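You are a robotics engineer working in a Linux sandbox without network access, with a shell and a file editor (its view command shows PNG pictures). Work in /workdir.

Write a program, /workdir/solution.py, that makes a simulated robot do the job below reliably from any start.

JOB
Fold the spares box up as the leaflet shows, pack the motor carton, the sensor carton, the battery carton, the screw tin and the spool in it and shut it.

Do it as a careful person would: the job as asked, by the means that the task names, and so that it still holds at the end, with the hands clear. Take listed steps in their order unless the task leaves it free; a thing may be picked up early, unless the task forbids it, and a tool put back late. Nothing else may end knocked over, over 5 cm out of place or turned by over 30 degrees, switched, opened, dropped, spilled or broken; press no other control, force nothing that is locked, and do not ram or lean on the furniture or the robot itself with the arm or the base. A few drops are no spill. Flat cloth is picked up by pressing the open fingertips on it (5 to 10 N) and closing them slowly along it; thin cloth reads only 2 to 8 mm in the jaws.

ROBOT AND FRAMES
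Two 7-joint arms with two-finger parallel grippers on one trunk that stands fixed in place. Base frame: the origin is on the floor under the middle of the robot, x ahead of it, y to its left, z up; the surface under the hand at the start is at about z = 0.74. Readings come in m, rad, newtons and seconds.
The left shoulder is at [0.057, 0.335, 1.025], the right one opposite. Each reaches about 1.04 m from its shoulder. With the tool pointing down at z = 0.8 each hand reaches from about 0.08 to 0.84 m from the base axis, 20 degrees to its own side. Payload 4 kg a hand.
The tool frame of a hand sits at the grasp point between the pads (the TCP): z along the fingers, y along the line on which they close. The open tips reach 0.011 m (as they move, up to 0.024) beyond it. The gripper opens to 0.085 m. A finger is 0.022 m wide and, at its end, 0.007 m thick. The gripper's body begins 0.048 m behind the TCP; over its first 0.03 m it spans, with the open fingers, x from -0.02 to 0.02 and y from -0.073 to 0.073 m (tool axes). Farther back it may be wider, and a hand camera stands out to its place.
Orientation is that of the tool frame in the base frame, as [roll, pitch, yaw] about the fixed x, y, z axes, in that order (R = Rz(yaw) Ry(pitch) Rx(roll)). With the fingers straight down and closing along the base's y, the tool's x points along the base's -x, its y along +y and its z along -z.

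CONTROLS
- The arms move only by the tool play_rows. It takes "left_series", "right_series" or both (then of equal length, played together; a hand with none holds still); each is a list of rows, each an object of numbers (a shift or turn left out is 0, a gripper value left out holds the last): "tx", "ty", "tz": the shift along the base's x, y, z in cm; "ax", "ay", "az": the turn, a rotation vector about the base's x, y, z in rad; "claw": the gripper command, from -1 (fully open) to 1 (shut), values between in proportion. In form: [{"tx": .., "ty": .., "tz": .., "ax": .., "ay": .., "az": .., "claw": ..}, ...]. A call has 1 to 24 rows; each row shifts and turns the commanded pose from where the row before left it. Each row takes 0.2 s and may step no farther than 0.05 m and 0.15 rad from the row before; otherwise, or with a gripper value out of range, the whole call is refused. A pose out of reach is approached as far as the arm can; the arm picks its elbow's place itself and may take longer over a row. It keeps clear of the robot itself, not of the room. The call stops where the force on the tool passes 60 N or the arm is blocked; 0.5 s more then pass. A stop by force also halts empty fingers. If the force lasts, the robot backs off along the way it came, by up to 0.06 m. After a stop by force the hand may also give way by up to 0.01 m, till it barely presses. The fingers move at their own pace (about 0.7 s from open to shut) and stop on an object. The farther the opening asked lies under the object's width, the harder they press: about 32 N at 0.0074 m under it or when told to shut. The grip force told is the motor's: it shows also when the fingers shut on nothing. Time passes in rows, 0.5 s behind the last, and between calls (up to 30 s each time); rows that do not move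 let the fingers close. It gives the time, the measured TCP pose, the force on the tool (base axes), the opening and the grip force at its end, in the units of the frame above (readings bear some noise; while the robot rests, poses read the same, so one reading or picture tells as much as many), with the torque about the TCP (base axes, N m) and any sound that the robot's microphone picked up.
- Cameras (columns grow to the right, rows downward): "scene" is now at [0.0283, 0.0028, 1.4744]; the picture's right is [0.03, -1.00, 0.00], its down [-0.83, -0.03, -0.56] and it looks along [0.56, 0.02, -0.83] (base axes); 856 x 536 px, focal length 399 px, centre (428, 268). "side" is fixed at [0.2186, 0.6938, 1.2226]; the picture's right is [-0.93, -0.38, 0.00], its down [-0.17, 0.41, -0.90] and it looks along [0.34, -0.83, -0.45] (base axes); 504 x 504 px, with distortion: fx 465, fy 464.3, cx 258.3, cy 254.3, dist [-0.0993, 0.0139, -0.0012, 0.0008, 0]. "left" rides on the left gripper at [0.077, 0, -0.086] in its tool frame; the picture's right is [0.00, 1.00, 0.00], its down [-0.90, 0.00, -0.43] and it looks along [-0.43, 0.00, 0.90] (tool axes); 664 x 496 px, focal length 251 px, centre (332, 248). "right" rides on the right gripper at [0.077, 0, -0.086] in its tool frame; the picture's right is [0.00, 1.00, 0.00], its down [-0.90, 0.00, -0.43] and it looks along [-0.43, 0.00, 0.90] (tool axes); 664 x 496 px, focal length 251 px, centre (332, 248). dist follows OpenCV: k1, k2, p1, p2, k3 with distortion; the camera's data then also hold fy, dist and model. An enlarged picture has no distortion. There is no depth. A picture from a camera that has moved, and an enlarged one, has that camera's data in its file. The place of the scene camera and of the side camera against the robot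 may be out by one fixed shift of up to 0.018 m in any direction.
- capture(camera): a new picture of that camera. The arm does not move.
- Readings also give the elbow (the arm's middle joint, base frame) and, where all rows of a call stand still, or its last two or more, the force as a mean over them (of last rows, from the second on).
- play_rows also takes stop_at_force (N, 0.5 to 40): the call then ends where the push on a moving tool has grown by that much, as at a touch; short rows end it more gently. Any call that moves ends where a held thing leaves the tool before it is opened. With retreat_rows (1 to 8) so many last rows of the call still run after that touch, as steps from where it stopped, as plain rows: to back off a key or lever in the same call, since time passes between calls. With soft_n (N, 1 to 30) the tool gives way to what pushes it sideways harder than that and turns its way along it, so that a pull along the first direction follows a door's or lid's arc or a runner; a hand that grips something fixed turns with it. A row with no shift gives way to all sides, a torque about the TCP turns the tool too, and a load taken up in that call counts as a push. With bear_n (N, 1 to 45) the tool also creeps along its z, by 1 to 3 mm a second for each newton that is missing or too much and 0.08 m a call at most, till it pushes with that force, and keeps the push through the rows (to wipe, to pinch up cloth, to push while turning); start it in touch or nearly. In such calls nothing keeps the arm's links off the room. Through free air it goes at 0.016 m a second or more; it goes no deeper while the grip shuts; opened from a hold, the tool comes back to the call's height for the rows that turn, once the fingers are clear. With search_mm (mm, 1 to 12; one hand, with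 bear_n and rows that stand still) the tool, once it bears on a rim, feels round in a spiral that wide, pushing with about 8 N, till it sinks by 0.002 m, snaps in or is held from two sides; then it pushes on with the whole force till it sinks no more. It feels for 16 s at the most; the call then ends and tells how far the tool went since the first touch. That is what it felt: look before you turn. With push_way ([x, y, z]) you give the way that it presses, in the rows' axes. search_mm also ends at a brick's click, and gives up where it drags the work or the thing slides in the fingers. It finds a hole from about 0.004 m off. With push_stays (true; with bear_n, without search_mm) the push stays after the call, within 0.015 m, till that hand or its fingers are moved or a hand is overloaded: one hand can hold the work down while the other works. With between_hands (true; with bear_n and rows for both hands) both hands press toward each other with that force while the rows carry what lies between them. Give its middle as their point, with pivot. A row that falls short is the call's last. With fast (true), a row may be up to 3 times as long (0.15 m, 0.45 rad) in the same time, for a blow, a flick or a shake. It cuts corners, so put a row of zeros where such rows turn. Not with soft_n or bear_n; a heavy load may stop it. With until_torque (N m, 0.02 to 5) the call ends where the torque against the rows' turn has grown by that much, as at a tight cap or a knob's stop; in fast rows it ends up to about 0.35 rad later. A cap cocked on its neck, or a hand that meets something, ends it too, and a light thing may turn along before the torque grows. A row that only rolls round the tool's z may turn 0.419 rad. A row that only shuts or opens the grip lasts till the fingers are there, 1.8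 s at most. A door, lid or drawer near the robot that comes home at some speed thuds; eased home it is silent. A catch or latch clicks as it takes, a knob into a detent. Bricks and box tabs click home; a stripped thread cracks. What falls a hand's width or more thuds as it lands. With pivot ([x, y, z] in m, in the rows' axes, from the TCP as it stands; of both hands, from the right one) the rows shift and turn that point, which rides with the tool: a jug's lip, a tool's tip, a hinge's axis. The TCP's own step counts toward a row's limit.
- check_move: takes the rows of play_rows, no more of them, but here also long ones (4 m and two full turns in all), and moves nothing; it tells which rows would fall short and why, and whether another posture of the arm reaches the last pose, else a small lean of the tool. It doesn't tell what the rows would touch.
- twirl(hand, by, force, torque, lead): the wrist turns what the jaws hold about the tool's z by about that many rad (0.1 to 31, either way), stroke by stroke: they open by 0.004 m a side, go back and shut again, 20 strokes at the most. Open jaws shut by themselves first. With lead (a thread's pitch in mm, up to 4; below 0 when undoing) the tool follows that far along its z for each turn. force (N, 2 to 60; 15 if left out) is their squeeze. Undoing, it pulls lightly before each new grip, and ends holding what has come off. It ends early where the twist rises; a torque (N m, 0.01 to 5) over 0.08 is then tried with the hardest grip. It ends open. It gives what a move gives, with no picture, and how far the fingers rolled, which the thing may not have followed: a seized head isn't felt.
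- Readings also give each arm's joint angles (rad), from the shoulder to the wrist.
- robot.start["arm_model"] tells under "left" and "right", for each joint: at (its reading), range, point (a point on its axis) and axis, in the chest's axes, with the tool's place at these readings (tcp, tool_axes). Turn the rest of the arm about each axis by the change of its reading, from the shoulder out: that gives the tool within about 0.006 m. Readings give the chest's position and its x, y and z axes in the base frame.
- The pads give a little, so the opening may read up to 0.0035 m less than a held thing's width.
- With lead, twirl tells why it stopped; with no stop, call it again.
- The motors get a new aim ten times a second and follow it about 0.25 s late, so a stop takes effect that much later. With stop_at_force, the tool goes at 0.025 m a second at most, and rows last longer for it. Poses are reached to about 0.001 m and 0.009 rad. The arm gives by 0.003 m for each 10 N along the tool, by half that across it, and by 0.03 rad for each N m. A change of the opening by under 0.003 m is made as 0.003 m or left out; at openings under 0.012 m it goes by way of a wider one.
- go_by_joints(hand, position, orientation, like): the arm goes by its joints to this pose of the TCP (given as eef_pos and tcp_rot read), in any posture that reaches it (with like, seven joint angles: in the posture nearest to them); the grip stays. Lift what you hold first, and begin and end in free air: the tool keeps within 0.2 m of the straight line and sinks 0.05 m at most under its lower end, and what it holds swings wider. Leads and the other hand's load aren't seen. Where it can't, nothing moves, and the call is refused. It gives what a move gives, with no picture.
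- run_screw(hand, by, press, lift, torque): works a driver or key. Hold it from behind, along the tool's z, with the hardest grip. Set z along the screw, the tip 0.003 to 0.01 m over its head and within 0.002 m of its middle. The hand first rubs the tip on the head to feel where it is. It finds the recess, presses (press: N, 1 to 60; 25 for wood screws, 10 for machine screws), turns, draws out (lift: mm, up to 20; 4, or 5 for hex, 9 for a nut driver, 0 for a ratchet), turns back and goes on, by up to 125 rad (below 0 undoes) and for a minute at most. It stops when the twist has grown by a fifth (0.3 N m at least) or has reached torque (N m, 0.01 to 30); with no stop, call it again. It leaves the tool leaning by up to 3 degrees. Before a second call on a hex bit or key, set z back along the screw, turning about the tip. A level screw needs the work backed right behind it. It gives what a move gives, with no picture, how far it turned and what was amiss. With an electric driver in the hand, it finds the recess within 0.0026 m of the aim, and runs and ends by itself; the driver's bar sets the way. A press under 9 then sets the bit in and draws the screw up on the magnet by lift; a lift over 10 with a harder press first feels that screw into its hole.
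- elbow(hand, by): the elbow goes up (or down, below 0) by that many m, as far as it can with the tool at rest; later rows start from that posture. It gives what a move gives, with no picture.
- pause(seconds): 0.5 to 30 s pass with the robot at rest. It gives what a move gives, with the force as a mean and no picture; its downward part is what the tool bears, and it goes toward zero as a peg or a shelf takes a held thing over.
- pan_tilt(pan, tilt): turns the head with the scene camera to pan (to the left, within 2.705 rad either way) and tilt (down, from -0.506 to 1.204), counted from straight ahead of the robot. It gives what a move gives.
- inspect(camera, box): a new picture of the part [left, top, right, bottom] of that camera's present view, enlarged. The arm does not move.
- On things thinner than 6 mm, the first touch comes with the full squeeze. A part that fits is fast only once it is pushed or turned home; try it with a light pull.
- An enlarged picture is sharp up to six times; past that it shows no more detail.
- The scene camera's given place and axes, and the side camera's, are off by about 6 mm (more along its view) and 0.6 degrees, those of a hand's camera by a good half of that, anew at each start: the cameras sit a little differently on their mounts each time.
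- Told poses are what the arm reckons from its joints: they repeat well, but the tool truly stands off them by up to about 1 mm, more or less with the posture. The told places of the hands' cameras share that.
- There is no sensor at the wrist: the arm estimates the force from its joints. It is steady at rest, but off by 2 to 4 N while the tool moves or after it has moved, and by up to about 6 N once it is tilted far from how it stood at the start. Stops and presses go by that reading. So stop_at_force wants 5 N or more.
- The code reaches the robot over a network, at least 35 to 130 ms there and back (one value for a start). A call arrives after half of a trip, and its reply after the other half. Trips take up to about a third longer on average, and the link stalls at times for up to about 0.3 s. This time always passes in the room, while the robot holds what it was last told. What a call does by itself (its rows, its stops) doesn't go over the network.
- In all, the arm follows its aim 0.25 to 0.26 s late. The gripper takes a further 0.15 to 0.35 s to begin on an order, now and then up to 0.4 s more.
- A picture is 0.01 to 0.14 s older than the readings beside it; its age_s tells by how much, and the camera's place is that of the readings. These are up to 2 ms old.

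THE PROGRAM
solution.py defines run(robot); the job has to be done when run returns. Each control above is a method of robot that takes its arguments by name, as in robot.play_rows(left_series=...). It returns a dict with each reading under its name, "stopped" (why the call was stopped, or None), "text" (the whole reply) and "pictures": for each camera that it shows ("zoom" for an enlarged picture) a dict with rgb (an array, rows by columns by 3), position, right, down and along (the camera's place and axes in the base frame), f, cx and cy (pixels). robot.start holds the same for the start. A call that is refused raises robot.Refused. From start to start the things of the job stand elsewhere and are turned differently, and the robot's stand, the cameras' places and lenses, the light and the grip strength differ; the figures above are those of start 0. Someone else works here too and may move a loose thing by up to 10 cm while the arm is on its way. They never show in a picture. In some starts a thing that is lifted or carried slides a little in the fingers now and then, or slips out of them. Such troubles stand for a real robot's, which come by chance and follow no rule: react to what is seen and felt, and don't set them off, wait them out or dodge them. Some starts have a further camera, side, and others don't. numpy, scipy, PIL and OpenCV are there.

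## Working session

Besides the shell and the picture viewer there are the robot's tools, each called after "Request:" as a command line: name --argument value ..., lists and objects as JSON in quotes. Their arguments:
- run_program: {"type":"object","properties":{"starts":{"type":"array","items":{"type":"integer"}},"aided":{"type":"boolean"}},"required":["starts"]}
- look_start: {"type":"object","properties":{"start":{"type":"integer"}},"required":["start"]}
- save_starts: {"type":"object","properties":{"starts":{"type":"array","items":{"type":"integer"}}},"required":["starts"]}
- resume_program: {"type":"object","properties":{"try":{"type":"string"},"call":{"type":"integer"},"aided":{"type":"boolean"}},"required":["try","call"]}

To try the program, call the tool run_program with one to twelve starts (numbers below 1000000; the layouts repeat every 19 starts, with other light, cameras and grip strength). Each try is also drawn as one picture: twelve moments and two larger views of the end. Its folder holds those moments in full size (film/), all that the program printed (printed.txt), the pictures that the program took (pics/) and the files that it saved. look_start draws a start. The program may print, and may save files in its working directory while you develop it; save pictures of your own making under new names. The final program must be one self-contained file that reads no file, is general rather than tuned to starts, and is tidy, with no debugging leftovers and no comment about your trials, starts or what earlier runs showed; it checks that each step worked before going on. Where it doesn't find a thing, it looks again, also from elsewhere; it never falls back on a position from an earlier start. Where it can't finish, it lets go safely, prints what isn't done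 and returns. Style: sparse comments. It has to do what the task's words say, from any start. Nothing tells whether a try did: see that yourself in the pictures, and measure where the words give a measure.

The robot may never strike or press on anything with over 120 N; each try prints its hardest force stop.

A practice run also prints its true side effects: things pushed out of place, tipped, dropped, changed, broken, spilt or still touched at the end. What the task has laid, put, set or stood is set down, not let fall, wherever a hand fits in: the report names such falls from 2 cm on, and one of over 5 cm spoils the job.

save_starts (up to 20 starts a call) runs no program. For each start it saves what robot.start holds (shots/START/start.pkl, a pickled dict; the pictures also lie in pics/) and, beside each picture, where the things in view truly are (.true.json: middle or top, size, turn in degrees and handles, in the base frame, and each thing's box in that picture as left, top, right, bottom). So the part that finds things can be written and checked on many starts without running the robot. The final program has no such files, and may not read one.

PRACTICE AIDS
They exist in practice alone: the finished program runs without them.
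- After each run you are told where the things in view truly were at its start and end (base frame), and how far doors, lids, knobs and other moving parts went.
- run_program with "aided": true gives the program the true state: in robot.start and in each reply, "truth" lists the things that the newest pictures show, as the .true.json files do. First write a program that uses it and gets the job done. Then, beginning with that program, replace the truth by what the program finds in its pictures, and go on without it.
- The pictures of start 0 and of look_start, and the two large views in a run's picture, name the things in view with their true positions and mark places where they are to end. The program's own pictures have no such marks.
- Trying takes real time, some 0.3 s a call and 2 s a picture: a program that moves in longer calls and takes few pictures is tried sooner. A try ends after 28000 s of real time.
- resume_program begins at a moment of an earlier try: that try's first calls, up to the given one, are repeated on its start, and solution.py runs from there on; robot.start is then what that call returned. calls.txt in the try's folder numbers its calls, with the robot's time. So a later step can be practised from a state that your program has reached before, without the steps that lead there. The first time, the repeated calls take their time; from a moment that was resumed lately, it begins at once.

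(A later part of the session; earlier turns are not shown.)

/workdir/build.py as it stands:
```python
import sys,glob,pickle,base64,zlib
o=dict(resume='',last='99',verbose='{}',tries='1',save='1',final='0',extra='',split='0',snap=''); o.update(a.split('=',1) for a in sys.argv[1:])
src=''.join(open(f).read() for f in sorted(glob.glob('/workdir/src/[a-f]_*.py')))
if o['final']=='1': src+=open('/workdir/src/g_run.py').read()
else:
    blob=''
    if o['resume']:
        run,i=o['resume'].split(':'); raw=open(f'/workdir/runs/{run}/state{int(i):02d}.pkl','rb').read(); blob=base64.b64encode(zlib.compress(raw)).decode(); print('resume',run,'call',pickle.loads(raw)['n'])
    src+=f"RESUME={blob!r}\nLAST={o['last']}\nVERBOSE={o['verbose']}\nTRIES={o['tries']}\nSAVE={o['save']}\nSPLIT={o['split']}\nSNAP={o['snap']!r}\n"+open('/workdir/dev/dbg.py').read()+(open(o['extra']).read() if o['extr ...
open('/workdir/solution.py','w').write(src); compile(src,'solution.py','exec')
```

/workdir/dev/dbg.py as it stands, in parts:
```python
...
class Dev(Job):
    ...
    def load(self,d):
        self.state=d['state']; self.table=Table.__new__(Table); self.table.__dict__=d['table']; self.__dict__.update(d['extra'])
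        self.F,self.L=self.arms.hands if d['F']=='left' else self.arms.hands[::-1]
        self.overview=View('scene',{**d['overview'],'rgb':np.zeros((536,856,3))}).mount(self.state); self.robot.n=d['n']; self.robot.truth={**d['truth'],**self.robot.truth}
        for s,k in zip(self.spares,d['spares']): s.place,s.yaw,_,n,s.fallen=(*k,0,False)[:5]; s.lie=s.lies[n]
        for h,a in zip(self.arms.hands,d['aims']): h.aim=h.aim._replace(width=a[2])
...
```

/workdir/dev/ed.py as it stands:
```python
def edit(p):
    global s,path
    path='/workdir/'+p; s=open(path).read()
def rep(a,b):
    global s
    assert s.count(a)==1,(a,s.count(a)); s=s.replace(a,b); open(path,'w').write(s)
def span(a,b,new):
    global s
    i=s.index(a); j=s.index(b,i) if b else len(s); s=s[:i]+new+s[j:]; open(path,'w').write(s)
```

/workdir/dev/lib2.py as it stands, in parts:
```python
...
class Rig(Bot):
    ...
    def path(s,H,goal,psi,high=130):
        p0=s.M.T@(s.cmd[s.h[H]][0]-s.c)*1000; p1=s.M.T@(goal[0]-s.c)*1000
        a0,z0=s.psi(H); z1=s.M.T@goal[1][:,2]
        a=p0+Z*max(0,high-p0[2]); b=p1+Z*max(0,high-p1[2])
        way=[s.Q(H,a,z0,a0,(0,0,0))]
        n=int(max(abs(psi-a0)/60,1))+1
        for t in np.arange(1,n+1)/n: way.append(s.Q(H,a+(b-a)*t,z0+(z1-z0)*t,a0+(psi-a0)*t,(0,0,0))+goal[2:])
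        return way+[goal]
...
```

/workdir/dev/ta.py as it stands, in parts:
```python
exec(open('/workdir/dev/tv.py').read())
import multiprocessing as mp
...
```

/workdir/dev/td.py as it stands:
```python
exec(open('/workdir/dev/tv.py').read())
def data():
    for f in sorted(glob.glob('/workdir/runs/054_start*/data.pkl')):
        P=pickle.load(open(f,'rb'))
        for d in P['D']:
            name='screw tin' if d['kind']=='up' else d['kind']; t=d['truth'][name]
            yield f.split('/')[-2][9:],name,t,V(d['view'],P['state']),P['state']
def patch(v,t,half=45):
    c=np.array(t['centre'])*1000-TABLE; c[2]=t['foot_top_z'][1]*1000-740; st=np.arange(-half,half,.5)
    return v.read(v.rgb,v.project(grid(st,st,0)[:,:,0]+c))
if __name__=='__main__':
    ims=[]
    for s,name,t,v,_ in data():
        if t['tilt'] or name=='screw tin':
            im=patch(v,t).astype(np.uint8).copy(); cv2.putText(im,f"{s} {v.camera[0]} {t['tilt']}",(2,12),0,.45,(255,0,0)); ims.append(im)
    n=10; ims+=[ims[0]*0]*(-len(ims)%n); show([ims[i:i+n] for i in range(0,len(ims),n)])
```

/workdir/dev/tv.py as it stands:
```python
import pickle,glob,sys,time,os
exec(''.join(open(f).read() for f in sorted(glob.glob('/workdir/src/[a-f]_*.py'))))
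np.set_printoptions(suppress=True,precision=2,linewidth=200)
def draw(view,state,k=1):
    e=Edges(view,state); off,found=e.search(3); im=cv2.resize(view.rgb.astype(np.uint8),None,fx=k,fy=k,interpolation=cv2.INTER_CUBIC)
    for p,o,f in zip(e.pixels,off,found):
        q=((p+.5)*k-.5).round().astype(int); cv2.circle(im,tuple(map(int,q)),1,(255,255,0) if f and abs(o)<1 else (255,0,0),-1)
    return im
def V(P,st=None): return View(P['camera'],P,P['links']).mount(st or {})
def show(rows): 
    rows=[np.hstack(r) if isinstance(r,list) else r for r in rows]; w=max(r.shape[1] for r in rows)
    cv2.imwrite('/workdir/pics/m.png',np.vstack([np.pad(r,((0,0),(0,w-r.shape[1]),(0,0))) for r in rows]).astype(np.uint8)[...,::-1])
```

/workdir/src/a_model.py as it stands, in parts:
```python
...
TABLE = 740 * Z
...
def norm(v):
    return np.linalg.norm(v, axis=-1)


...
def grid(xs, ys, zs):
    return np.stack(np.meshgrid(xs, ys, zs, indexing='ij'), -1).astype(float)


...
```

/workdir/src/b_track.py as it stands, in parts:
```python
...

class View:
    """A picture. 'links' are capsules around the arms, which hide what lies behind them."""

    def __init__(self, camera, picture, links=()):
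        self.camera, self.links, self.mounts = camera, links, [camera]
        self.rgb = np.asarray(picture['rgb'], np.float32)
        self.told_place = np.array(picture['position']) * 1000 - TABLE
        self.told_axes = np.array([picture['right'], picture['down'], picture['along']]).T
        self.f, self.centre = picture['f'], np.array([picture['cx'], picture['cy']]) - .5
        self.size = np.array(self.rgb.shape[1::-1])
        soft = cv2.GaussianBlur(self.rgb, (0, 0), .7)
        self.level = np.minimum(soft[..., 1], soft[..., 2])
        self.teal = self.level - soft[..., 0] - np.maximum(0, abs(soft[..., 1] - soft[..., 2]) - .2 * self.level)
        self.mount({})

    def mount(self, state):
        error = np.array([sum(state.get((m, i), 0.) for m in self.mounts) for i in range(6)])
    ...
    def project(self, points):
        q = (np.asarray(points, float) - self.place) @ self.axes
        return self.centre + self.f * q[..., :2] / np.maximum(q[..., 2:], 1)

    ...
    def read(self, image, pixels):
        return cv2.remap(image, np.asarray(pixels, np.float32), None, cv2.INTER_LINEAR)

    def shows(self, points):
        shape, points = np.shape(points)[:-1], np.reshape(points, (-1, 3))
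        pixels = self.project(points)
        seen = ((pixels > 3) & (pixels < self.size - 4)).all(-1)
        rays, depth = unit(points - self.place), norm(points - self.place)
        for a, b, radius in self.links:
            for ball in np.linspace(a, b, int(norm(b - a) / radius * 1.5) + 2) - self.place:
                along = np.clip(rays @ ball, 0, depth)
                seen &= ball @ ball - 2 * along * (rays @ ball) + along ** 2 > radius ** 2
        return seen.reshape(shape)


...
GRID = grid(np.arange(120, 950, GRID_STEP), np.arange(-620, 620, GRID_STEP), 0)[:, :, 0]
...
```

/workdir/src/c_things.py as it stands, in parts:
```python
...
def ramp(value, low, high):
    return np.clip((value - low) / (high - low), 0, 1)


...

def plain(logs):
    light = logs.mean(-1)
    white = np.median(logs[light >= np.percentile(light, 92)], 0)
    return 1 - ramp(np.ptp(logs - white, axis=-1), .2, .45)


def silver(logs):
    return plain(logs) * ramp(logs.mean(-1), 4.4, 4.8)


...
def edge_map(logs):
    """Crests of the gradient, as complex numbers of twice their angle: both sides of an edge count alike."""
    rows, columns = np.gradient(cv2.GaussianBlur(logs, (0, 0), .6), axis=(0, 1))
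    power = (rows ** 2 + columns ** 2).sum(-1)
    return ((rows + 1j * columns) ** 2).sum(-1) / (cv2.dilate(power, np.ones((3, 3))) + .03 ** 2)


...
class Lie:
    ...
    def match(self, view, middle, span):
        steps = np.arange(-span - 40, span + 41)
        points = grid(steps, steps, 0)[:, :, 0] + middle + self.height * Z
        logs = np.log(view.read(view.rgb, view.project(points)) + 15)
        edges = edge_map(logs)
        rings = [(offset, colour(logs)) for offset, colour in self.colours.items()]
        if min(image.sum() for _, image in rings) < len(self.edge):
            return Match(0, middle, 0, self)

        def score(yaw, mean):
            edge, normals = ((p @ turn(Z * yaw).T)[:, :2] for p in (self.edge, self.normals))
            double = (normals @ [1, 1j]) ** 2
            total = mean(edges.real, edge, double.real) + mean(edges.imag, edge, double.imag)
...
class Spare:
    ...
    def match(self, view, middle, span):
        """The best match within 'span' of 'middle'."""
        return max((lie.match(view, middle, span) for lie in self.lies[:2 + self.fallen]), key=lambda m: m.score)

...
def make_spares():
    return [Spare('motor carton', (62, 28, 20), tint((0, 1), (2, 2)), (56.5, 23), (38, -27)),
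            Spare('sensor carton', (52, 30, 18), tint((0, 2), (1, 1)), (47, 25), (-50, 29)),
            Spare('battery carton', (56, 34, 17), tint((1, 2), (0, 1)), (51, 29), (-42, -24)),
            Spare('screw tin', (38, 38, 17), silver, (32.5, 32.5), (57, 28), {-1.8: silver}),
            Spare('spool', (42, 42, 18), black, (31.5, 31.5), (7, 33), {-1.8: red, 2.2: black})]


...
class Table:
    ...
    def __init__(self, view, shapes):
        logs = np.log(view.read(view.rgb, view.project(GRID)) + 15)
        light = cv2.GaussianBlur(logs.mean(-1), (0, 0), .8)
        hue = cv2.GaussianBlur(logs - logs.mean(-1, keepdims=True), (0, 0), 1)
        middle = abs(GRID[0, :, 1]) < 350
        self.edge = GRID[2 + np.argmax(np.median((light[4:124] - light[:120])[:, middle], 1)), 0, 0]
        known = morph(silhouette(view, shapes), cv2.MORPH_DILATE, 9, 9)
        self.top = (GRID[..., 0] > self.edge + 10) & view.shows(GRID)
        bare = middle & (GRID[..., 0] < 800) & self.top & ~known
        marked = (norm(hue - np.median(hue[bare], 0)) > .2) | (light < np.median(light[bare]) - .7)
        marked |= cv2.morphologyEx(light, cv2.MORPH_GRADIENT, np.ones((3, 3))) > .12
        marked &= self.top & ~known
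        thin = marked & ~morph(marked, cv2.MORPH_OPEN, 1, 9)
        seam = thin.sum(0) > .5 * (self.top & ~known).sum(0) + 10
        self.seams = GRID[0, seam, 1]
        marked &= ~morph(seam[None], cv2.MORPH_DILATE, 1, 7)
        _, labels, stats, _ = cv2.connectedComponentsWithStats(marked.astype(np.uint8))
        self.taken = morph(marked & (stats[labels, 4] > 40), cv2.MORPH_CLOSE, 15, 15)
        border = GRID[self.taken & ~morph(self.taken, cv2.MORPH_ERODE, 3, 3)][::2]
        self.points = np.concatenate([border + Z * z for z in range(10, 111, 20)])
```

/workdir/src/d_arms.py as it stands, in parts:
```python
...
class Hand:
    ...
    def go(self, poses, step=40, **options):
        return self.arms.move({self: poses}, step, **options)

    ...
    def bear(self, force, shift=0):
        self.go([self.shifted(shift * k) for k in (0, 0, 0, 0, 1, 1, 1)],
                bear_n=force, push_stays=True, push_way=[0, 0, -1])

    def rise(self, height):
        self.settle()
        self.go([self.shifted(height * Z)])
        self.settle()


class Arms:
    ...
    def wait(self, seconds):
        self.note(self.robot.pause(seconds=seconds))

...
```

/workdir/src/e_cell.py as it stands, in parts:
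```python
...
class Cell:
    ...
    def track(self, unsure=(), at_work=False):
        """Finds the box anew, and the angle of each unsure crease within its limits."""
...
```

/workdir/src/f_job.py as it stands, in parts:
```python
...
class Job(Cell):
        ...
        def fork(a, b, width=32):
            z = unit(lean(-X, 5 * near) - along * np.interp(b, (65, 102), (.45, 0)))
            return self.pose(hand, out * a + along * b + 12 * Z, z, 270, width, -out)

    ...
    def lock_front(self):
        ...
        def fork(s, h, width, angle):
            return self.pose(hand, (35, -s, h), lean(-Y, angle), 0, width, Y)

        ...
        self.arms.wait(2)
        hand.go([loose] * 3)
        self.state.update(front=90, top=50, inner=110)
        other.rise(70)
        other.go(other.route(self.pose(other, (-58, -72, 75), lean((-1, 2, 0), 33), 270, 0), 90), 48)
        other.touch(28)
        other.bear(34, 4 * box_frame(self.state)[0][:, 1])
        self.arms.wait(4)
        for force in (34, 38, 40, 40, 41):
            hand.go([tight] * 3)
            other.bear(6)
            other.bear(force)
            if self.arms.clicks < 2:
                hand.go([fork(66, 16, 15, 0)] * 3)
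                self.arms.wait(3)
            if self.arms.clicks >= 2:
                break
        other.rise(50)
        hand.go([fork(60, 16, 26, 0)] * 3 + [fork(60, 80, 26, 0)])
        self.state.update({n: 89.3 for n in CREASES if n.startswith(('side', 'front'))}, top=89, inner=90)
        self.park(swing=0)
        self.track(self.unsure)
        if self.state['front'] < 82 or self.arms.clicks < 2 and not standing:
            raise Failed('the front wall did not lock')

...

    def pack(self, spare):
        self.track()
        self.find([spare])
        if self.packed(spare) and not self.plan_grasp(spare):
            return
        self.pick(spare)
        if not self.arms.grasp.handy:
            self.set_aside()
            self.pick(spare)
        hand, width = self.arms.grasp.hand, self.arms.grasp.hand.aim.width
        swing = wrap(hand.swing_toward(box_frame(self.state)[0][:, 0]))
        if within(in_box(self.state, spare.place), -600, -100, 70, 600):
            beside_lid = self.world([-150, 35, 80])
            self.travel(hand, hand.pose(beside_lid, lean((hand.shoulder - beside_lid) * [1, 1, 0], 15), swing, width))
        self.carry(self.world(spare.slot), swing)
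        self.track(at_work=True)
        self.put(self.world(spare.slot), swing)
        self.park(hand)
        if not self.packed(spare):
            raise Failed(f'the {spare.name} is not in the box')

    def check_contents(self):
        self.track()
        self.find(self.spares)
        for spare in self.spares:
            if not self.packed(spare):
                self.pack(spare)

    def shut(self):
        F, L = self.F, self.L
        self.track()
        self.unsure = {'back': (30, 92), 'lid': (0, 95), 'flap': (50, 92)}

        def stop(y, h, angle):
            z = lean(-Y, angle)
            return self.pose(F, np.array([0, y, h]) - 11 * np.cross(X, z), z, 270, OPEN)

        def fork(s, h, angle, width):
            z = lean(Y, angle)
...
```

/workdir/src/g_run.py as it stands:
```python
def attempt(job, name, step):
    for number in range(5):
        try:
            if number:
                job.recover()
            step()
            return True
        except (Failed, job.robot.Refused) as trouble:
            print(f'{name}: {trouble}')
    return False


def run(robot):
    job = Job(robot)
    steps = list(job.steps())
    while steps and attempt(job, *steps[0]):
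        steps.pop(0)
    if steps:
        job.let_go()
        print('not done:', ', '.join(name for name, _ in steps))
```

View /workdir/pics/m.png

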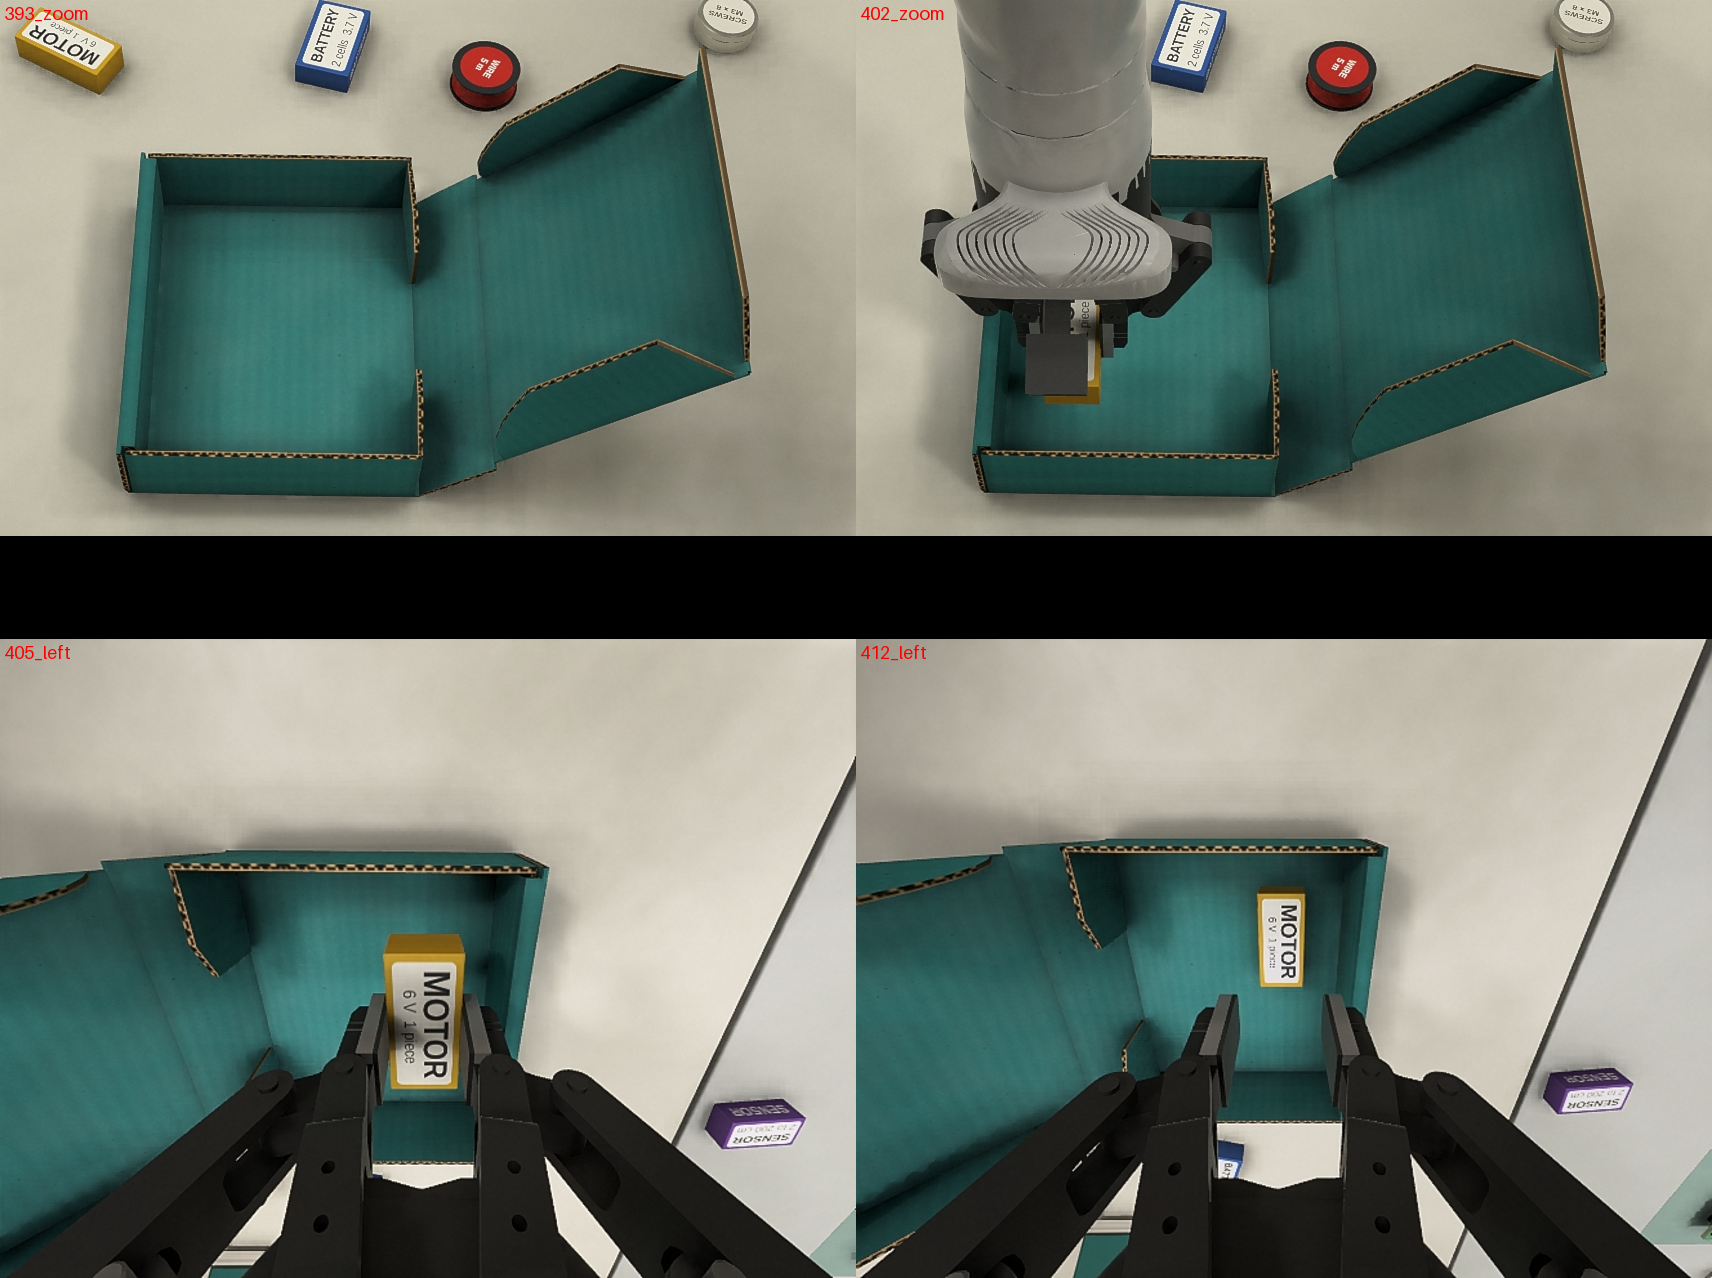

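```bash
cd /workdir && python3 - <<'E'
exec(open('/workdir/dev/ed.py').read())
edit('src/f_job.py')
rep("""    def pack(self, spare):
        self.track()""","""    def pack(self, spare):
        self.track(self.unsure)""")
rep("""    def check_contents(self):
        self.track()""","""    def check_contents(self):
        self.track(self.unsure)""")
rep("""        F, L = self.F, self.L
        self.track()""","""        F, L = self.F, self.L
        self.track(self.unsure)""")
E
cat dev/te.py; ls runs/05[5-7]*/s0*.pkl | wc -l; python3 - <<'E'
exec(open('/workdir/dev/tv.py').read())
d=pickle.load(open('/workdir/runs/057_start29/s0040.pkl','rb')); v=V(d['view'],d['state'])
sp=make_spares()[2]; lie=sp.lies[0]; span=4
m=sp.match(v,d['middle'],4); print(m[:3],[l.match(v,d['middle'],4).score for l in sp.lies])
steps=np.arange(-44,45); pts=grid(steps,steps,0)[:,:,0]+d['middle']+lie.height*Z
logs=np.log(v.read(v.rgb,v.project(pts))+15); e=edge_map(logs); c=lie.colours[1.3](logs)
up=lambda a: cv2.resize(a.astype(np.float32),None,fx=6,fy=6,interpolation=cv2.INTER_NEAREST)
g=lambda a: np.dstack([up(a*255).clip(0,255)]*3)
white=np.median(logs[logs.mean(-1)>=np.percentile(logs.mean(-1),92)],0); print(np.exp(white)-15)
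c2=lie.colours[1.3](logs-white)
show([[up(np.exp(logs)-15),g(abs(e)),g(c)],[g(c2)]])
E
```

```text
__name__='x'; exec(open('/workdir/dev/td.py').read())
S={s.name:s for s in make_spares()}; rng=np.random.default_rng(0); out=[]
for s,name,t,v,st in data():
    if name not in sys.argv[1:]: continue
    sp=S[name]; sp.fallen=True; c=np.array(t['centre'])*[1000,1000,0]; c[2]=3*(t['foot_top_z'][0]>.7415)
    t0=time.time(); m=sp.match(v,c+[*rng.uniform(-30,30,2),0],80); each=[l.match(v,c,6).score for l in sp.lies]+[0]
    out.append(f"{s:>2} {name[:3]} {v.camera[0]} t{t['tilt']:<3} lie{[l is m.lie for l in sp.lies].index(True)} {m.score:.2f} e{(m.place-c)[0]:5.1f}{(m.place-c)[1]:5.1f} y{0 if m.lie.round else wrap(m.yaw-t['yaw'],180):3.0f} [{each[0]:.2f} {each[1]:.2f} {each[2]:.2f}]")
out.sort(key=lambda l:l[3:8]); h=(len(out)+1)//2
for a,b in zip(out[:h],out[h:]+['']): print(a,' | ',b)
76
(np.float64(0.4051612638870897), array([741.83,  70.02,   0.  ]), np.float64(125.96597497537806)) [np.float64(0.3776464678285691), np.float64(0.4051612638870897), np.float64(0.07008678819666862)]
[209.96 200.55 187.51]
```

View /workdir/pics/m.png

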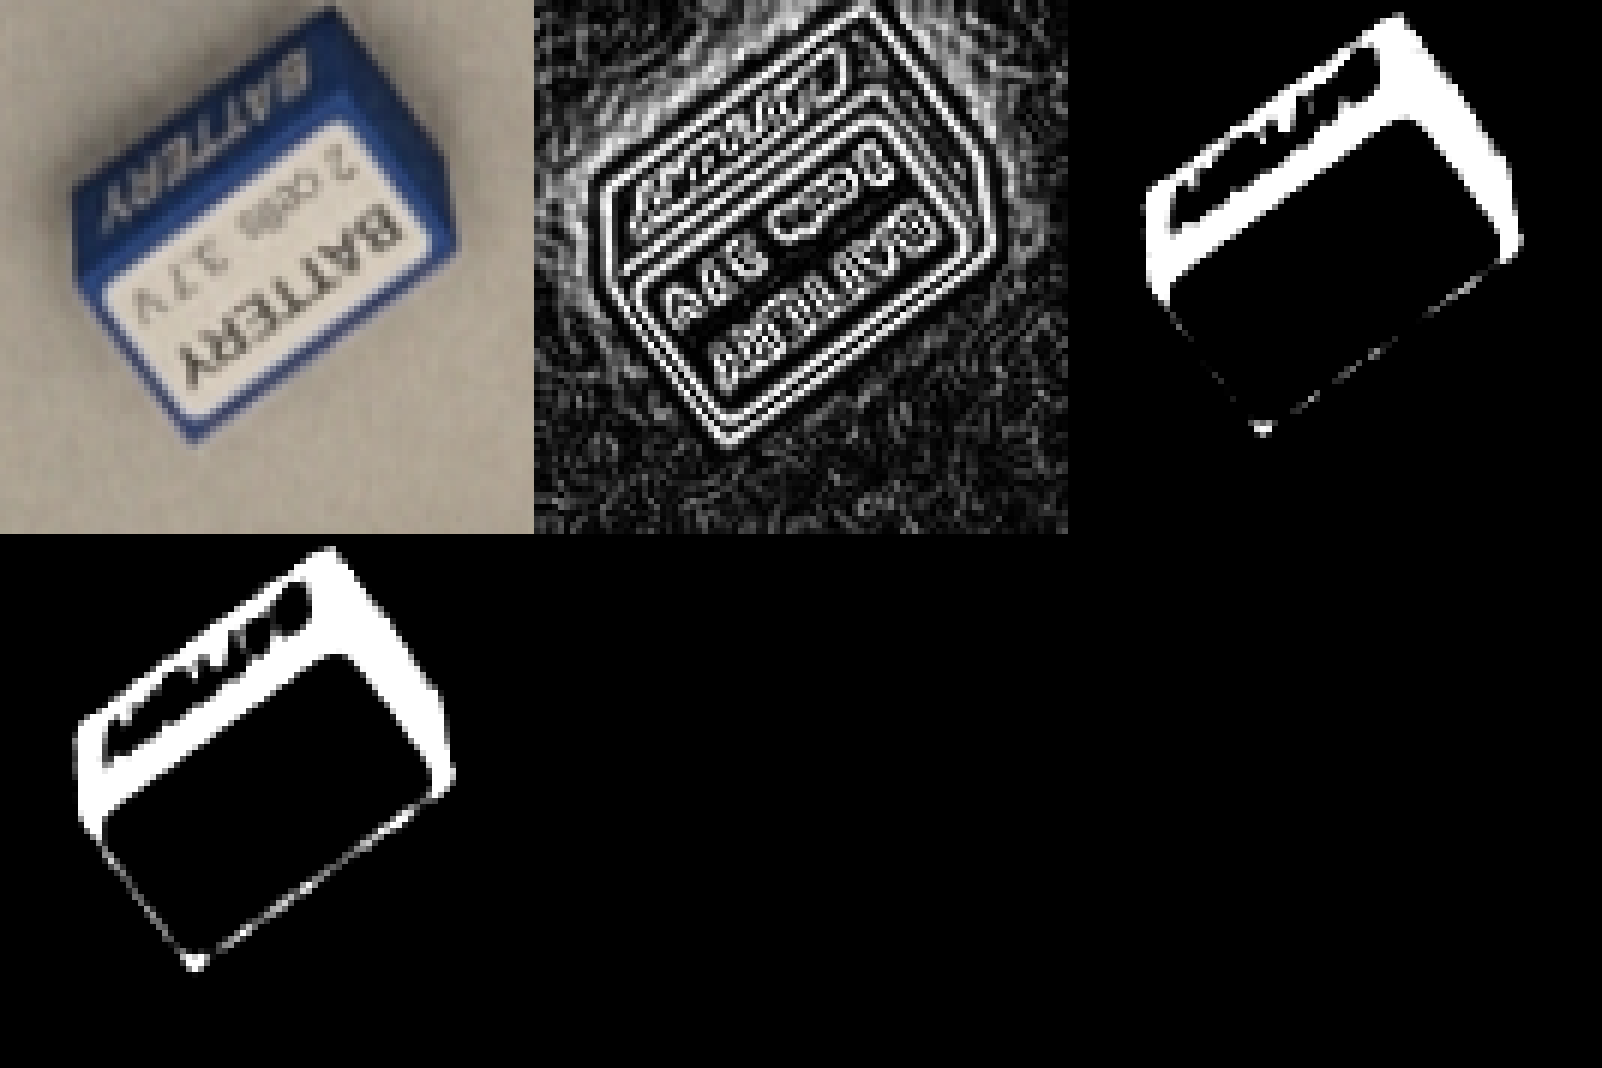

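```bash
cd /workdir && cat dev/td.py dev/tf.py
```

```text
exec(open('/workdir/dev/tv.py').read())
def data():
    for f in sorted(glob.glob('/workdir/runs/054_start*/data.pkl')):
        P=pickle.load(open(f,'rb'))
        for d in P['D']:
            name='screw tin' if d['kind']=='up' else d['kind']; t=d['truth'][name]
            yield f.split('/')[-2][9:],name,t,V(d['view'],P['state']),P['state']
def patch(v,t,half=45):
    c=np.array(t['centre'])*1000-TABLE; c[2]=t['foot_top_z'][1]*1000-740; st=np.arange(-half,half,.5)
    return v.read(v.rgb,v.project(grid(st,st,0)[:,:,0]+c))
if __name__=='__main__':
    ims=[]
    for s,name,t,v,_ in data():
        if t['tilt'] or name=='screw tin':
            im=patch(v,t).astype(np.uint8).copy(); cv2.putText(im,f"{s} {v.camera[0]} {t['tilt']}",(2,12),0,.45,(255,0,0)); ims.append(im)
    n=10; ims+=[ims[0]*0]*(-len(ims)%n); show([ims[i:i+n] for i in range(0,len(ims),n)])
exec(open('/workdir/dev/tv.py').read())
from multiprocessing import Pool
cv2.setNumThreads(1)
def hide(v,t):
    c=np.array(t['centre'])*1000-TABLE; P=grid([-.5,.5],[-.5,.5],[-.5,.5]).reshape(-1,3)*(np.array(t['size'])*1000+8)@turn(Z*t['yaw']).T+c
    m=np.zeros(v.rgb.shape[:2],np.uint8); cv2.fillConvexPoly(m,cv2.convexHull(v.project(P).astype(np.int32)),1)
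    v.rgb=cv2.inpaint(v.rgb.astype(np.uint8),m,3,cv2.INPAINT_TELEA).astype(np.float32); return v
def one(n):
    P=pickle.load(open(f'/workdir/runs/037_start{n}/data.pkl','rb')); line=f'{n}'
    for sp in make_spares()[4:]:
        t=P['truth'][sp.name]; c=np.array(t['centre'])*[1000,1000,0]; sp.fallen=True
        m=max((sp.match(V(v,P['state']),np.array([680,y,0.]),155) for v,y in zip(P['tiles'],(-270,0,270))),key=lambda m:m.score)
        f=max([sp.match(hide(V(v,P['state']),t),np.array([680,y,0.]),155) for v,y in zip(P['tiles'],(-270,0,270))],key=lambda m:m.score)
        h=max([sp.match(w,w.ground(w.centre)*[1,1,0],150) for w in [hide(V(v,P['state']),t) for v in P['views'][1::2]]],key=lambda m:m.score)
        line+=f" | {sp.name[:3]} {m.score:.2f} e{norm(m.place-c):.1f} F{f.score:.2f}({sp.lies.index(f.lie)}) H{h.score:.2f}({sp.lies.index(h.lie)})"
    return line
with Pool() as p:
    for l in p.imap(one,[int(f.split('start')[1][0]) for f in sorted(glob.glob('/workdir/runs/037_*/data.pkl'))]): print(l,flush=True)
```

```bash
cd /workdir && cat > dev/tw.py <<'E'
__name__='x'; exec(open('/workdir/dev/td.py').read())
cv2.setNumThreads(1)
S={s.name:s for s in make_spares()}
def cases():
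    for f in sorted(glob.glob('/workdir/runs/05[5-7]*/s0*.pkl')):
        d=pickle.load(open(f,'rb'))
        if d['truth'] and 'carton' in d['name']: yield f.split('/')[-2],d['name'],d['truth'],V(d['view'],d['state'])
    for s,name,t,v,st in data():
        if 'carton' in name: yield s,name,t,v
def balanced(v):
    logs=np.log(v.rgb[::4,::4]+15); light=logs.mean(-1); w=np.median(logs[light>=np.percentile(light,92)],0)
    u=V(dict(camera=v.camera,links=[],rgb=(v.rgb+15)*np.exp(w.mean()-w)-15,position=(v.told_place+TABLE)/1000,right=v.told_axes[:,0],down=v.told_axes[:,1],along=v.told_axes[:,2],f=v.f,cx=v.centre[0]+.5,cy=v.centre[1]+.5)); u.place,u.axes=v.place,v.axes
    u.rgb=u.rgb.clip(0,None); return u,w-w.mean()
R={}
for s,name,t,v in cases():
    sp=S[name]; sp.fallen=True; c=np.array(t['centre'])*[1000,1000,0]; c[2]=3*(t['foot_top_z'][0]>.7415)
    u,w=balanced(v); a=sp.match(v,c,6); b=sp.match(u,c,6)
    R.setdefault((name[:3],v.camera[0]!='s',s[:3]=='05'+s[2:3] and len(s)>3),[]).append((a.score,b.score,norm(a.place-c),norm(b.place-c),abs(w).max()))
for k,r in sorted(R.items()): r=np.array(r); print(k,len(r),'min',r.min(0),'mean',r.mean(0),'max',r.max(0))
E
time OMP_NUM_THREADS=1 python3 dev/tw.py
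```

```text
('bat', False, False) 5 min [0.59 0.59 0.4  0.4  0.01] mean [0.64 0.64 1.14 1.14 0.03] max [0.77 0.77 1.81 1.81 0.04]
('bat', False, True) 52 min [0.4  0.5  1.38 1.38 0.02] mean [0.49 0.56 2.22 2.2  0.07] max [0.69 0.69 2.67 2.6  0.1 ]
('bat', True, False) 5 min [0.67 0.67 0.41 0.37 0.01] mean [0.69 0.69 0.89 0.88 0.03] max [0.73 0.73 1.38 1.38 0.06]
('bat', True, True) 3 min [0.5  0.53 0.77 0.77 0.  ] mean [0.52 0.64 1.41 1.46 0.05] max [0.53 0.69 1.79 1.86 0.08]
('mot', False, False) 5 min [0.71 0.71 0.88 0.88 0.02] mean [0.76 0.76 1.3  1.3  0.03] max [0.79 0.79 1.81 1.82 0.04]
('mot', False, True) 3 min [0.53 0.53 0.7  0.7  0.04] mean [0.72 0.72 1.22 1.22 0.05] max [0.84 0.84 1.68 1.68 0.07]
('mot', True, False) 5 min [0.74 0.74 0.62 0.61 0.03] mean [0.79 0.78 1.03 1.03 0.04] max [0.83 0.83 1.84 1.83 0.05]
('sen', False, False) 5 min [0.57 0.57 0.62 0.63 0.01] mean [0.68 0.68 1.48 1.49 0.02] max [0.74 0.74 2.27 2.26 0.04]
('sen', False, True) 13 min [0.53 0.54 1.1  1.08 0.01] mean [0.56 0.57 1.32 1.31 0.02] max [0.7  0.7  2.   1.98 0.05]
('sen', True, False) 5 min [0.66 0.62 0.44 0.44 0.  ] mean [0.72 0.7  0.91 0.92 0.02] max [0.76 0.75 1.98 1.98 0.05]
real	0m58.467s
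user	0m57.860s
sys	0m0.168s
```

```bash
cd /workdir && python3 - <<'E'
exec(open('/workdir/dev/ed.py').read())
edit('src/b_track.py')
rep('''class View:
''','''def white(logs):
    light = logs.mean(-1)
    return np.median(logs[light >= np.percentile(light, 92)], 0)


class View:
''')
rep('''        self.mount({})

    def mount''','''        cast = white(np.log(self.rgb[::4, ::4] + 15))
        self.cast = np.clip(cast - cast.mean(), -.12, .12)
        self.mount({})

    def mount''')
rep('''    def shows(self, points):''','''    def logs(self, points):
        """The colours at the points, in log units and without the camera's cast."""
        return np.log(self.read(self.rgb, self.project(points)) + 15) - self.cast

    def shows(self, points):''')
edit('src/c_things.py')
rep('''    light = logs.mean(-1)
    white = np.median(logs[light >= np.percentile(light, 92)], 0)
    return 1 - ramp(np.ptp(logs - white, axis=-1), .2, .45)


def silver(logs):
    return plain(logs) * ramp(logs.mean(-1), 4.4, 4.8)
''','''    return (1 - ramp(np.ptp(logs - white(logs), axis=-1), .2, .45)) * ramp(logs.mean(-1), 4.4, 4.8)
''')
rep("def plain(logs):","def silver(logs):")
rep('''        points = grid(steps, steps, 0)[:, :, 0] + middle + self.height * Z
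        logs = np.log(view.read(view.rgb, view.project(points)) + 15)
''','''        logs = view.logs(grid(steps, steps, 0)[:, :, 0] + middle + self.height * Z)
''')
rep("np.log(view.read(view.rgb, view.project(GRID)) + 15)","view.logs(GRID)")
E
python3 - <<'E'
__name__='x'; exec(open('/workdir/dev/td.py').read())
S={s.name:s for s in make_spares()}; R={}
def cases():
    for f in sorted(glob.glob('/workdir/runs/05[5-7]*/s0*.pkl')):
        d=pickle.load(open(f,'rb'))
        if d['truth']: yield d['name'],d['truth'],V(d['view'],d['state'])
    for s,name,t,v,st in data(): yield name,t,v
for name,t,v in cases():
    if name[0] in 'mb' or name[1]=='e': continue
    sp=S[name]; c=np.array(t['centre'])*[1000,1000,0]; c[2]=3*(t['foot_top_z'][0]>.7415)
    a=sp.match(v,c,6); print(name[:3],v.camera[0],t['tilt'],'%.2f %.1f'%(a.score,norm(a.place-c)),end=' | ')
print(v.logs(GRID).dtype)
E
python3 build.py resume=057_start29:9 last=9 verbose="{9:['front','top','inner']}"
```

```text
scr r 0 0.51 3.6 | scr s 0 0.54 0.5 | scr s 0 0.69 1.2 | scr s 0 0.38 1.1 | scr r 0 0.53 0.8 | scr r 0 0.80 1.0 | scr r 0 0.57 1.0 | scr r 0 0.67 1.2 | scr r 0 0.56 1.1 | scr s 0 0.68 1.1 | scr s 180 0.69 2.1 | scr r 180 0.75 1.2 | spo s 180 0.65 0.9 | spo r 180 0.65 0.7 | scr r 0 0.78 0.1 | scr r 0 0.49 3.0 | scr r 0 0.69 0.3 | scr r 0 0.76 0.5 | scr s 0 0.65 0.9 | scr s 0 0.65 0.8 | scr r 0 0.69 0.1 | spo s 180 0.68 1.4 | spo r 180 0.70 1.0 | scr r 0 0.70 1.4 | scr r 0 0.53 2.3 | scr r 0 0.55 1.1 | scr r 0 0.61 0.8 | scr s 0 0.71 0.8 | scr s 180 0.47 1.7 | scr r 180 0.48 1.1 | spo s 90 0.21 1.2 | spo r 90 0.09 2.9 | scr r 0 0.80 1.0 | scr r 0 0.67 0.1 | scr r 0 0.61 1.0 | scr r 0 0.60 1.8 | scr s 0 0.68 1.9 | scr s 0 0.69 1.8 | scr r 0 0.57 0.4 | spo s 0 0.75 3.1 | spo r 0 0.72 0.7 | scr r 0 0.73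 1.1 | scr r 0 0.63 0.5 | scr r 0 0.50 1.0 | scr r 0 0.57 0.8 | scr s 0 0.67 1.8 | scr r 0 0.77 2.8 | scr r 0 0.56 2.6 | scr r 0 0.69 1.0 | scr r 0 0.63 0.9 | scr s 0 0.70 1.0 | scr s 90 0.16 8.7 | scr r 90 0.35 5.9 | spo s 0 0.76 1.1 | spo r 0 0.74 1.8 | float32
resume 057_start29 call 217
```

Request:
resume_program --try "057_start29" --call 217 --aided true

```text
start 29: the program ran to its end; ended at 577 s after 34 calls; force stops 0; side effects: none; picture: runs/058_start29/film.png
truly, at the start (base frame, m): spares box middle [0.506, 0.062, 0.741], turned 152.0 degrees; motor carton middle [0.758, 0.182, 0.75], turned -111.0 degrees; spares box inside top [0.505, 0.06, 0.743], turned 152.0 degrees; sensor carton middle [0.671, 0.229, 0.749], turned 1.0 degrees; battery carton middle [0.744, 0.071, 0.748], turned -54.0 degrees; screw tin middle [0.664, -0.081, 0.748], turned 34.0 degrees; spool middle [0.738, -0.157, 0.749], turned -86.0 degrees; spares box left lid wing middle [0.506, -0.164, 0.741], turned to 0.0 degrees (shut 90.0, open 0.0); spares box left back ear middle [0.561, -0.081, 0.741], turned to 0.0 degrees (shut 90.0, open 0.0); spares box lid middle [0.414, -0.112, 0.741], turned to -0.0 degrees (shut 90.0, open 0.0); alcohol bottle middle [0.503, -0.358, 0.786], turned -90.0 degrees; spares box lid flap middle [0.372, -0.192, 0.741], turned to 0.0 degrees (shut 90.0, open 0.0); spares box back wall middle [0.459, -0.027, 0.741], turned to -0.0 degrees (shut 90.0, open 0.0); glue remover bottle middle [0.565, -0.358, 0.777], turned -90.0 degrees; contact cleaner bottle middle [0.625, -0.358, 0.79], turned -90.0 degrees; flux bottle middle [0.442, -0.358, 0.772], turned -90.0 degrees
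truly, at the end (base frame, m): spares box middle [0.512, 0.067, 0.742], turned 180.0 degrees; motor carton middle [0.758, 0.182, 0.75], turned -111.0 degrees; spares box inside top [0.512, 0.065, 0.743], turned 180.0 degrees; sensor carton middle [0.671, 0.229, 0.749], turned 1.0 degrees; battery carton middle [0.744, 0.071, 0.748], turned -54.0 degrees; screw tin middle [0.664, -0.081, 0.748], turned 34.0 degrees; spool middle [0.738, -0.157, 0.749], turned -86.0 degrees; lens fluid bottle middle [0.385, -0.358, 0.781], turned -90.0 degrees; flux bottle middle [0.442, -0.358, 0.772], turned -90.0 degrees; alcohol bottle middle [0.503, -0.358, 0.786], turned -90.0 degrees; glue remover bottle middle [0.565, -0.358, 0.777], turned -90.0 degrees; cleaning caddy middle [0.47, -0.55, 0.754], turned -90.0 degrees; contact cleaner bottle middle [0.625, -0.358, 0.79], turned -90.0 degrees; spares box lid flap middle [0.509, -0.22, 0.742], turned to 0.1 degrees (shut 90.0, open 0.0); main controller module middle [0.625, 0.547, 0.746], turned -90.0 degrees; spares box right front ear middle [0.45, 0.141, 0.766], turned to 89.6 degrees (shut 90.0, open 0.0)
truly, parts that move: spares box left lid wing turns from 90 (shut) to 0 (open) degrees: 0 at the start, 0 to 0 on the way, 0 at the end; spares box left back ear turns from 90 (shut) to 0 (open) degrees: 0 at the start, -12.4 to 147.4 on the way, 86.9 at the end; spares box lid turns from 90 (shut) to 0 (open) degrees: -0 at the start, -0.1 to -0 on the way, 0 at the end; spares box lid flap turns from 90 (shut) to 0 (open) degrees: 0 at the start, 0 to 0.1 on the way, 0.1 at the end; spares box back wall turns from 90 (shut) to 0 (open) degrees: -0 at the start, -0 to 0.1 on the way, -0 at the end; spares box right front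 ear turns from 90 (shut) to 0 (open) degrees: -0 at the start, -17.9 to 149.5 on the way, 89.6 at the end; spares box right side turns from 90 (shut) to 0 (open) degrees: 0 at the start, 0 to 142.5 on the way, 88.8 at the end; spares box right back ear turns from 90 (shut) to 0 (open) degrees: 0 at the start, -17.9 to 148.3 on the way, 87.6 at the end
w28 [-2  2  1] L [ 2 30  3] w0 [ 3  4 34] fr=89 to=44 in=109 box -1 -1
   . 228 F [ 35 -67  16] w23 [-2  1  1] L [ 7 31 54] w0 [ 0 -1 -1] fr=89 to=44 in=114 box -2 -1
   . 229 F [ 34 -67  16] w23 [-2  1  1] L [-37 -39  89] w0 [0 1 1] fr=89 to=44 in=114 box -2 -1
   . 230 F [ 34 -67  16] w23 [-2  1  1] L [-58 -72  75] w0 [ 1 -1 -1] fr=89 to=44 in=114 box -2 -1
   . 231 F [ 34 -68  16] w23 [-3  1  0] L [-58 -72  55] w0 [ 0 -2  2] fr=89 to=44 in=114 box -2 -1
   . 232 F [ 34 -68  16] w22 [-3 -2 -1] L [-59 -72  50] w0 [ 6  4 28] fr=88 to=83 in=78 box -4 -1
   . 233 F [ 34 -68  16] w22 [-3 -3 -1] L [-59 -72  49] w0 [ 6  5 32] fr=89 to=91 in=70 box -5 -1
   . 234 F [ 35 -72  17] w20 [-1  3  2] L [-60 -73  49] w0 [ 6  5 33] fr=89 to=91 in=70 box -4 -4
   . 235 F [ 35 -74  17] w16 [ 1 -1  4] L [-60 -69  49] w0 [-2 -1  6] fr=89 to=77 in=92 box -4 -4
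   . 236 F [ 35 -74  17] w16 [-1 -3  5] L [-60 -70  48] w0 [ 7  9 34] fr=89 to=77 in=92 box -4 -4
   . 237 F [ 34 -75  17] w17 [ 0 -3  3] L [-61 -71  48] w0 [ 6  5 34] fr=89 to=77 in=92 box -5 -4
   . 238 F [ 34 -75  17] w17 [ 0 -3  2] L [-61 -72  48] w0 [ 6  4 34] fr=89 to=77 in=92 box -6 -4
   . 239 F [ 34 -75  17] w16 [ 0 -2  2] L [-61 -71  48] w0 [ 7  6 34] fr=89 to=77 in=92 box -6 -4
   . 240 F [ 34 -74  17] w15 [ 0 -2  5] L [-60 -69  49] w0 [-1 -3  6] fr=90 to=73 in=97 box -6 -4
   . 241 F [ 34 -75  17] w15 [-2 -3  4] L [-61 -70  48] w0 [ 9  8 38] fr=89 to=74 in=98 box -7 -4
   . 242 F [ 34 -75  17] w16 [-2 -4  2] L [-62 -72  48] w0 [ 7  7 38] fr=89 to=74 in=98 box -8 -5
   . 243 F [ 33 -75  17] w16 [-3 -4  2] L [-62 -72  48] w0 [ 6  6 37] fr=89 to=74 in=97 box -9 -5
   . 244 F [ 33 -75  17] w15 [-2 -4  2] L [-62 -71  48] w0 [ 6  7 37] fr=89 to=74 in=97 box -9 -5
   . 245 F [ 34 -75  17] w10 [ 0 -3  4] L [-60 -66  47] w0 [-2  1  5] fr=90 to=71 in=109 box -9 -3
  !! 246 ['heard: click, click']
   . 246 F [ 33 -76  17] w10 [-2 -5  1] L [-61 -68  45] w0 [10 14 39] fr=90 to=82 in=98 box -10 -3
   . 247 F [ 34 -72  17] w10 [-1  0  2] L [-58 -67  64] w0 [ 0  0 -2] fr=90 to=82 in=98 box -7 1
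   . 248 F [ 35 -73  80] w26 [-2  1  1] L [-58 -67  64] w0 [ 0  0 -1] fr=90 to=81 in=98 box -7 0
   . 249 F [ 110 -351  229] w26 [-2  1  2] L [ 49 308 191] w0 [ 1 -1 -1] fr=90 to=81 in=98 box -7 0
   . 250 F [ 110 -351  229] w26 [-1  0  0] L [100 488 230] w0 [-1 -1  0] fr=90 to=81 in=98 box -7 0
tight 250r7
9:217
END 10 call 251 x=512 y=67 ya=180 wi-=0 be-=87 li=0 fl=0 ba=-0 fe+=90 si+=89 be+=88 wi+=0 fr=90 si-=89 to=81 in=98 fe-=90
```

```bash
cd /workdir && head -14 runs/058_start29/printed.txt | cut -c1-150; for r in runs/05[3567]_start*; do echo -n "$r "; grep -h "click" $r/printed.txt | tr '\n' ' ' ; python3 - $r <<'E'
import pickle,sys,os
r=sys.argv[1]
if os.path.exists(r+'/state10.pkl'):
    a=pickle.load(open(r+'/state09.pkl','rb')); b=pickle.load(open(r+'/state10.pkl','rb')); print(b['n']-a['n'],b['truth']['spares box wall top']['now'],b['truth']['spares box inner wall']['now'])
else: print()
E
done
```

```text
# 9 e front wall 217
   . 218 F [  35 -180   55] w60 [-2 -1  1] L [ 2 30  3] w0 [ 4  5 35] fr=51 to=1 in=24 box -1 -1
   . 219 F [ 34 -66  42] w60 [ 0 -1  7] L [ 2 30  3] w0 [ 3  5 35] fr=92 to=19 in=73 box -1 -1
   . 220 F [ 34 -57  41] w52 [ 1  5 14] L [ 2 30  3] w0 [ 3  5 35] fr=92 to=16 in=81 box -1 -1
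   . 221 F [ 34 -62  29] w40 [-1  1 10] L [ 2 30  3] w0 [ 3  4 35] fr=90 to=19 in=117 box -1 -1
   . 222 F [ 34 -66  25] w26 [ 0  0 12] L [ 2 30  3] w0 [ 3  4 34] fr=90 to=25 in=119 box -1 -1
   . 223 F [ 34 -68  22] w21 [-1  2 10] L [ 2 30  3] w0 [ 3  5 35] fr=90 to=33 in=123 box -1 -1
   . 224 F [ 34 -70  20] w17 [1 3 9] L [ 2 30  3] w0 [ 3  4 35] fr=90 to=40 in=124 box -1 -1
   . 225 F [ 34 -73  18] w10 [0 0 6] L [ 2 30  3] w0 [ 3  4 35] fr=91 to=54 in=123 box -1 -1
   . 226 F [ 34 -74  17] w9 [ 0 -1  6] L [ 2 30  3] w0 [ 3  4 35] fr=90 to=59 in=120 box -1 -1
   . 227 F [ 35 -66  17] w28 [-2  2  1] L [ 2 30  3] w0 [ 3  4 34] fr=89 to=44 in=109 box -1 -1
   . 228 F [ 35 -67  16] w23 [-2  1  1] L [ 7 31 54] w0 [ 0 -1 -1] fr=89 to=44 in=114 box -2 -1
   . 229 F [ 34 -67  16] w23 [-2  1  1] L [-37 -39  89] w0 [0 1 1] fr=89 to=44 in=114 box -2 -1
   . 230 F [ 34 -67  16] w23 [-2  1  1] L [-58 -72  75] w0 [ 1 -1 -1] fr=89 to=44 in=114 box -2 -1
runs/053_start0   !! 217 ['heard: click, click'] 27 91.0 88.1
runs/053_start1 
runs/053_start2   !! 200 ['heard: click, click'] 27 90.5 88.6
runs/053_start3   !! 198 ['heard: click, click'] 26 92.5 86.6
runs/055_start1 
runs/055_start11 
runs/055_start14   !! 281 ['heard: click, click'] 26 92.9 86.3
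runs/055_start2   !! 209 ['heard: click, click'] 26 90.9 88.3
runs/055_start3   !! 198 ['heard: click, click'] 26 91.4 87.8
runs/055_start7   !! 245 ['heard: click, click'] 27 90.7 88.4
runs/056_start20   !! 230 ['heard: click, click'] 26 92.9 86.2
runs/056_start23   !! 222 ['heard: click, click'] 27 90.7 88.5
runs/056_start24   !! 250 ['heard: click, click'] 26 90.5 88.7
runs/056_start27   !! 191 ['heard: click, click'] 27 91.6 87.5
runs/056_start30   !! 248 ['heard: click, click'] 26 90.5 88.6
runs/056_start33   !! 250 ['heard: click, click'] 27 91.3 87.8
runs/057_start28   !! 222 ['heard: click, click'] 28 92.1 87.0
runs/057_start29   !! 242 ['heard: click, click'] 30 79.0 99.9
runs/057_start31   !! 222 ['heard: click, click'] 27 92.4 86.8
runs/057_start32   !! 222 ['heard: click, click'] 28 90.4 88.7
runs/057_start34   !! 241 ['heard: click, click'] 26 91.1 88.1
runs/057_start35   !! 232 ['heard: click, click'] 26 90.8 88.4
```

```bash
cd /workdir && python3 - <<'E'
exec(open('/workdir/dev/ed.py').read())
edit('src/f_job.py')
span("        for force in (34, 38","        other.rise(50)",'''        for light, hard in ((6, 34), (4, 38), (3, 40), (2, 40), (1, 41), (1, 41)):
            hand.go([tight] * 3)
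            other.bear(light)
            other.bear(hard)
            hand.go([fork(66, 16, 15, 0)] * 3)
            self.arms.wait(3)
            if self.arms.clicks >= 2:
                break
''')
E
python3 build.py resume=057_start29:9 last=9 verbose="{9:['front','top','inner']}"
```

```text
resume 057_start29 call 217
```

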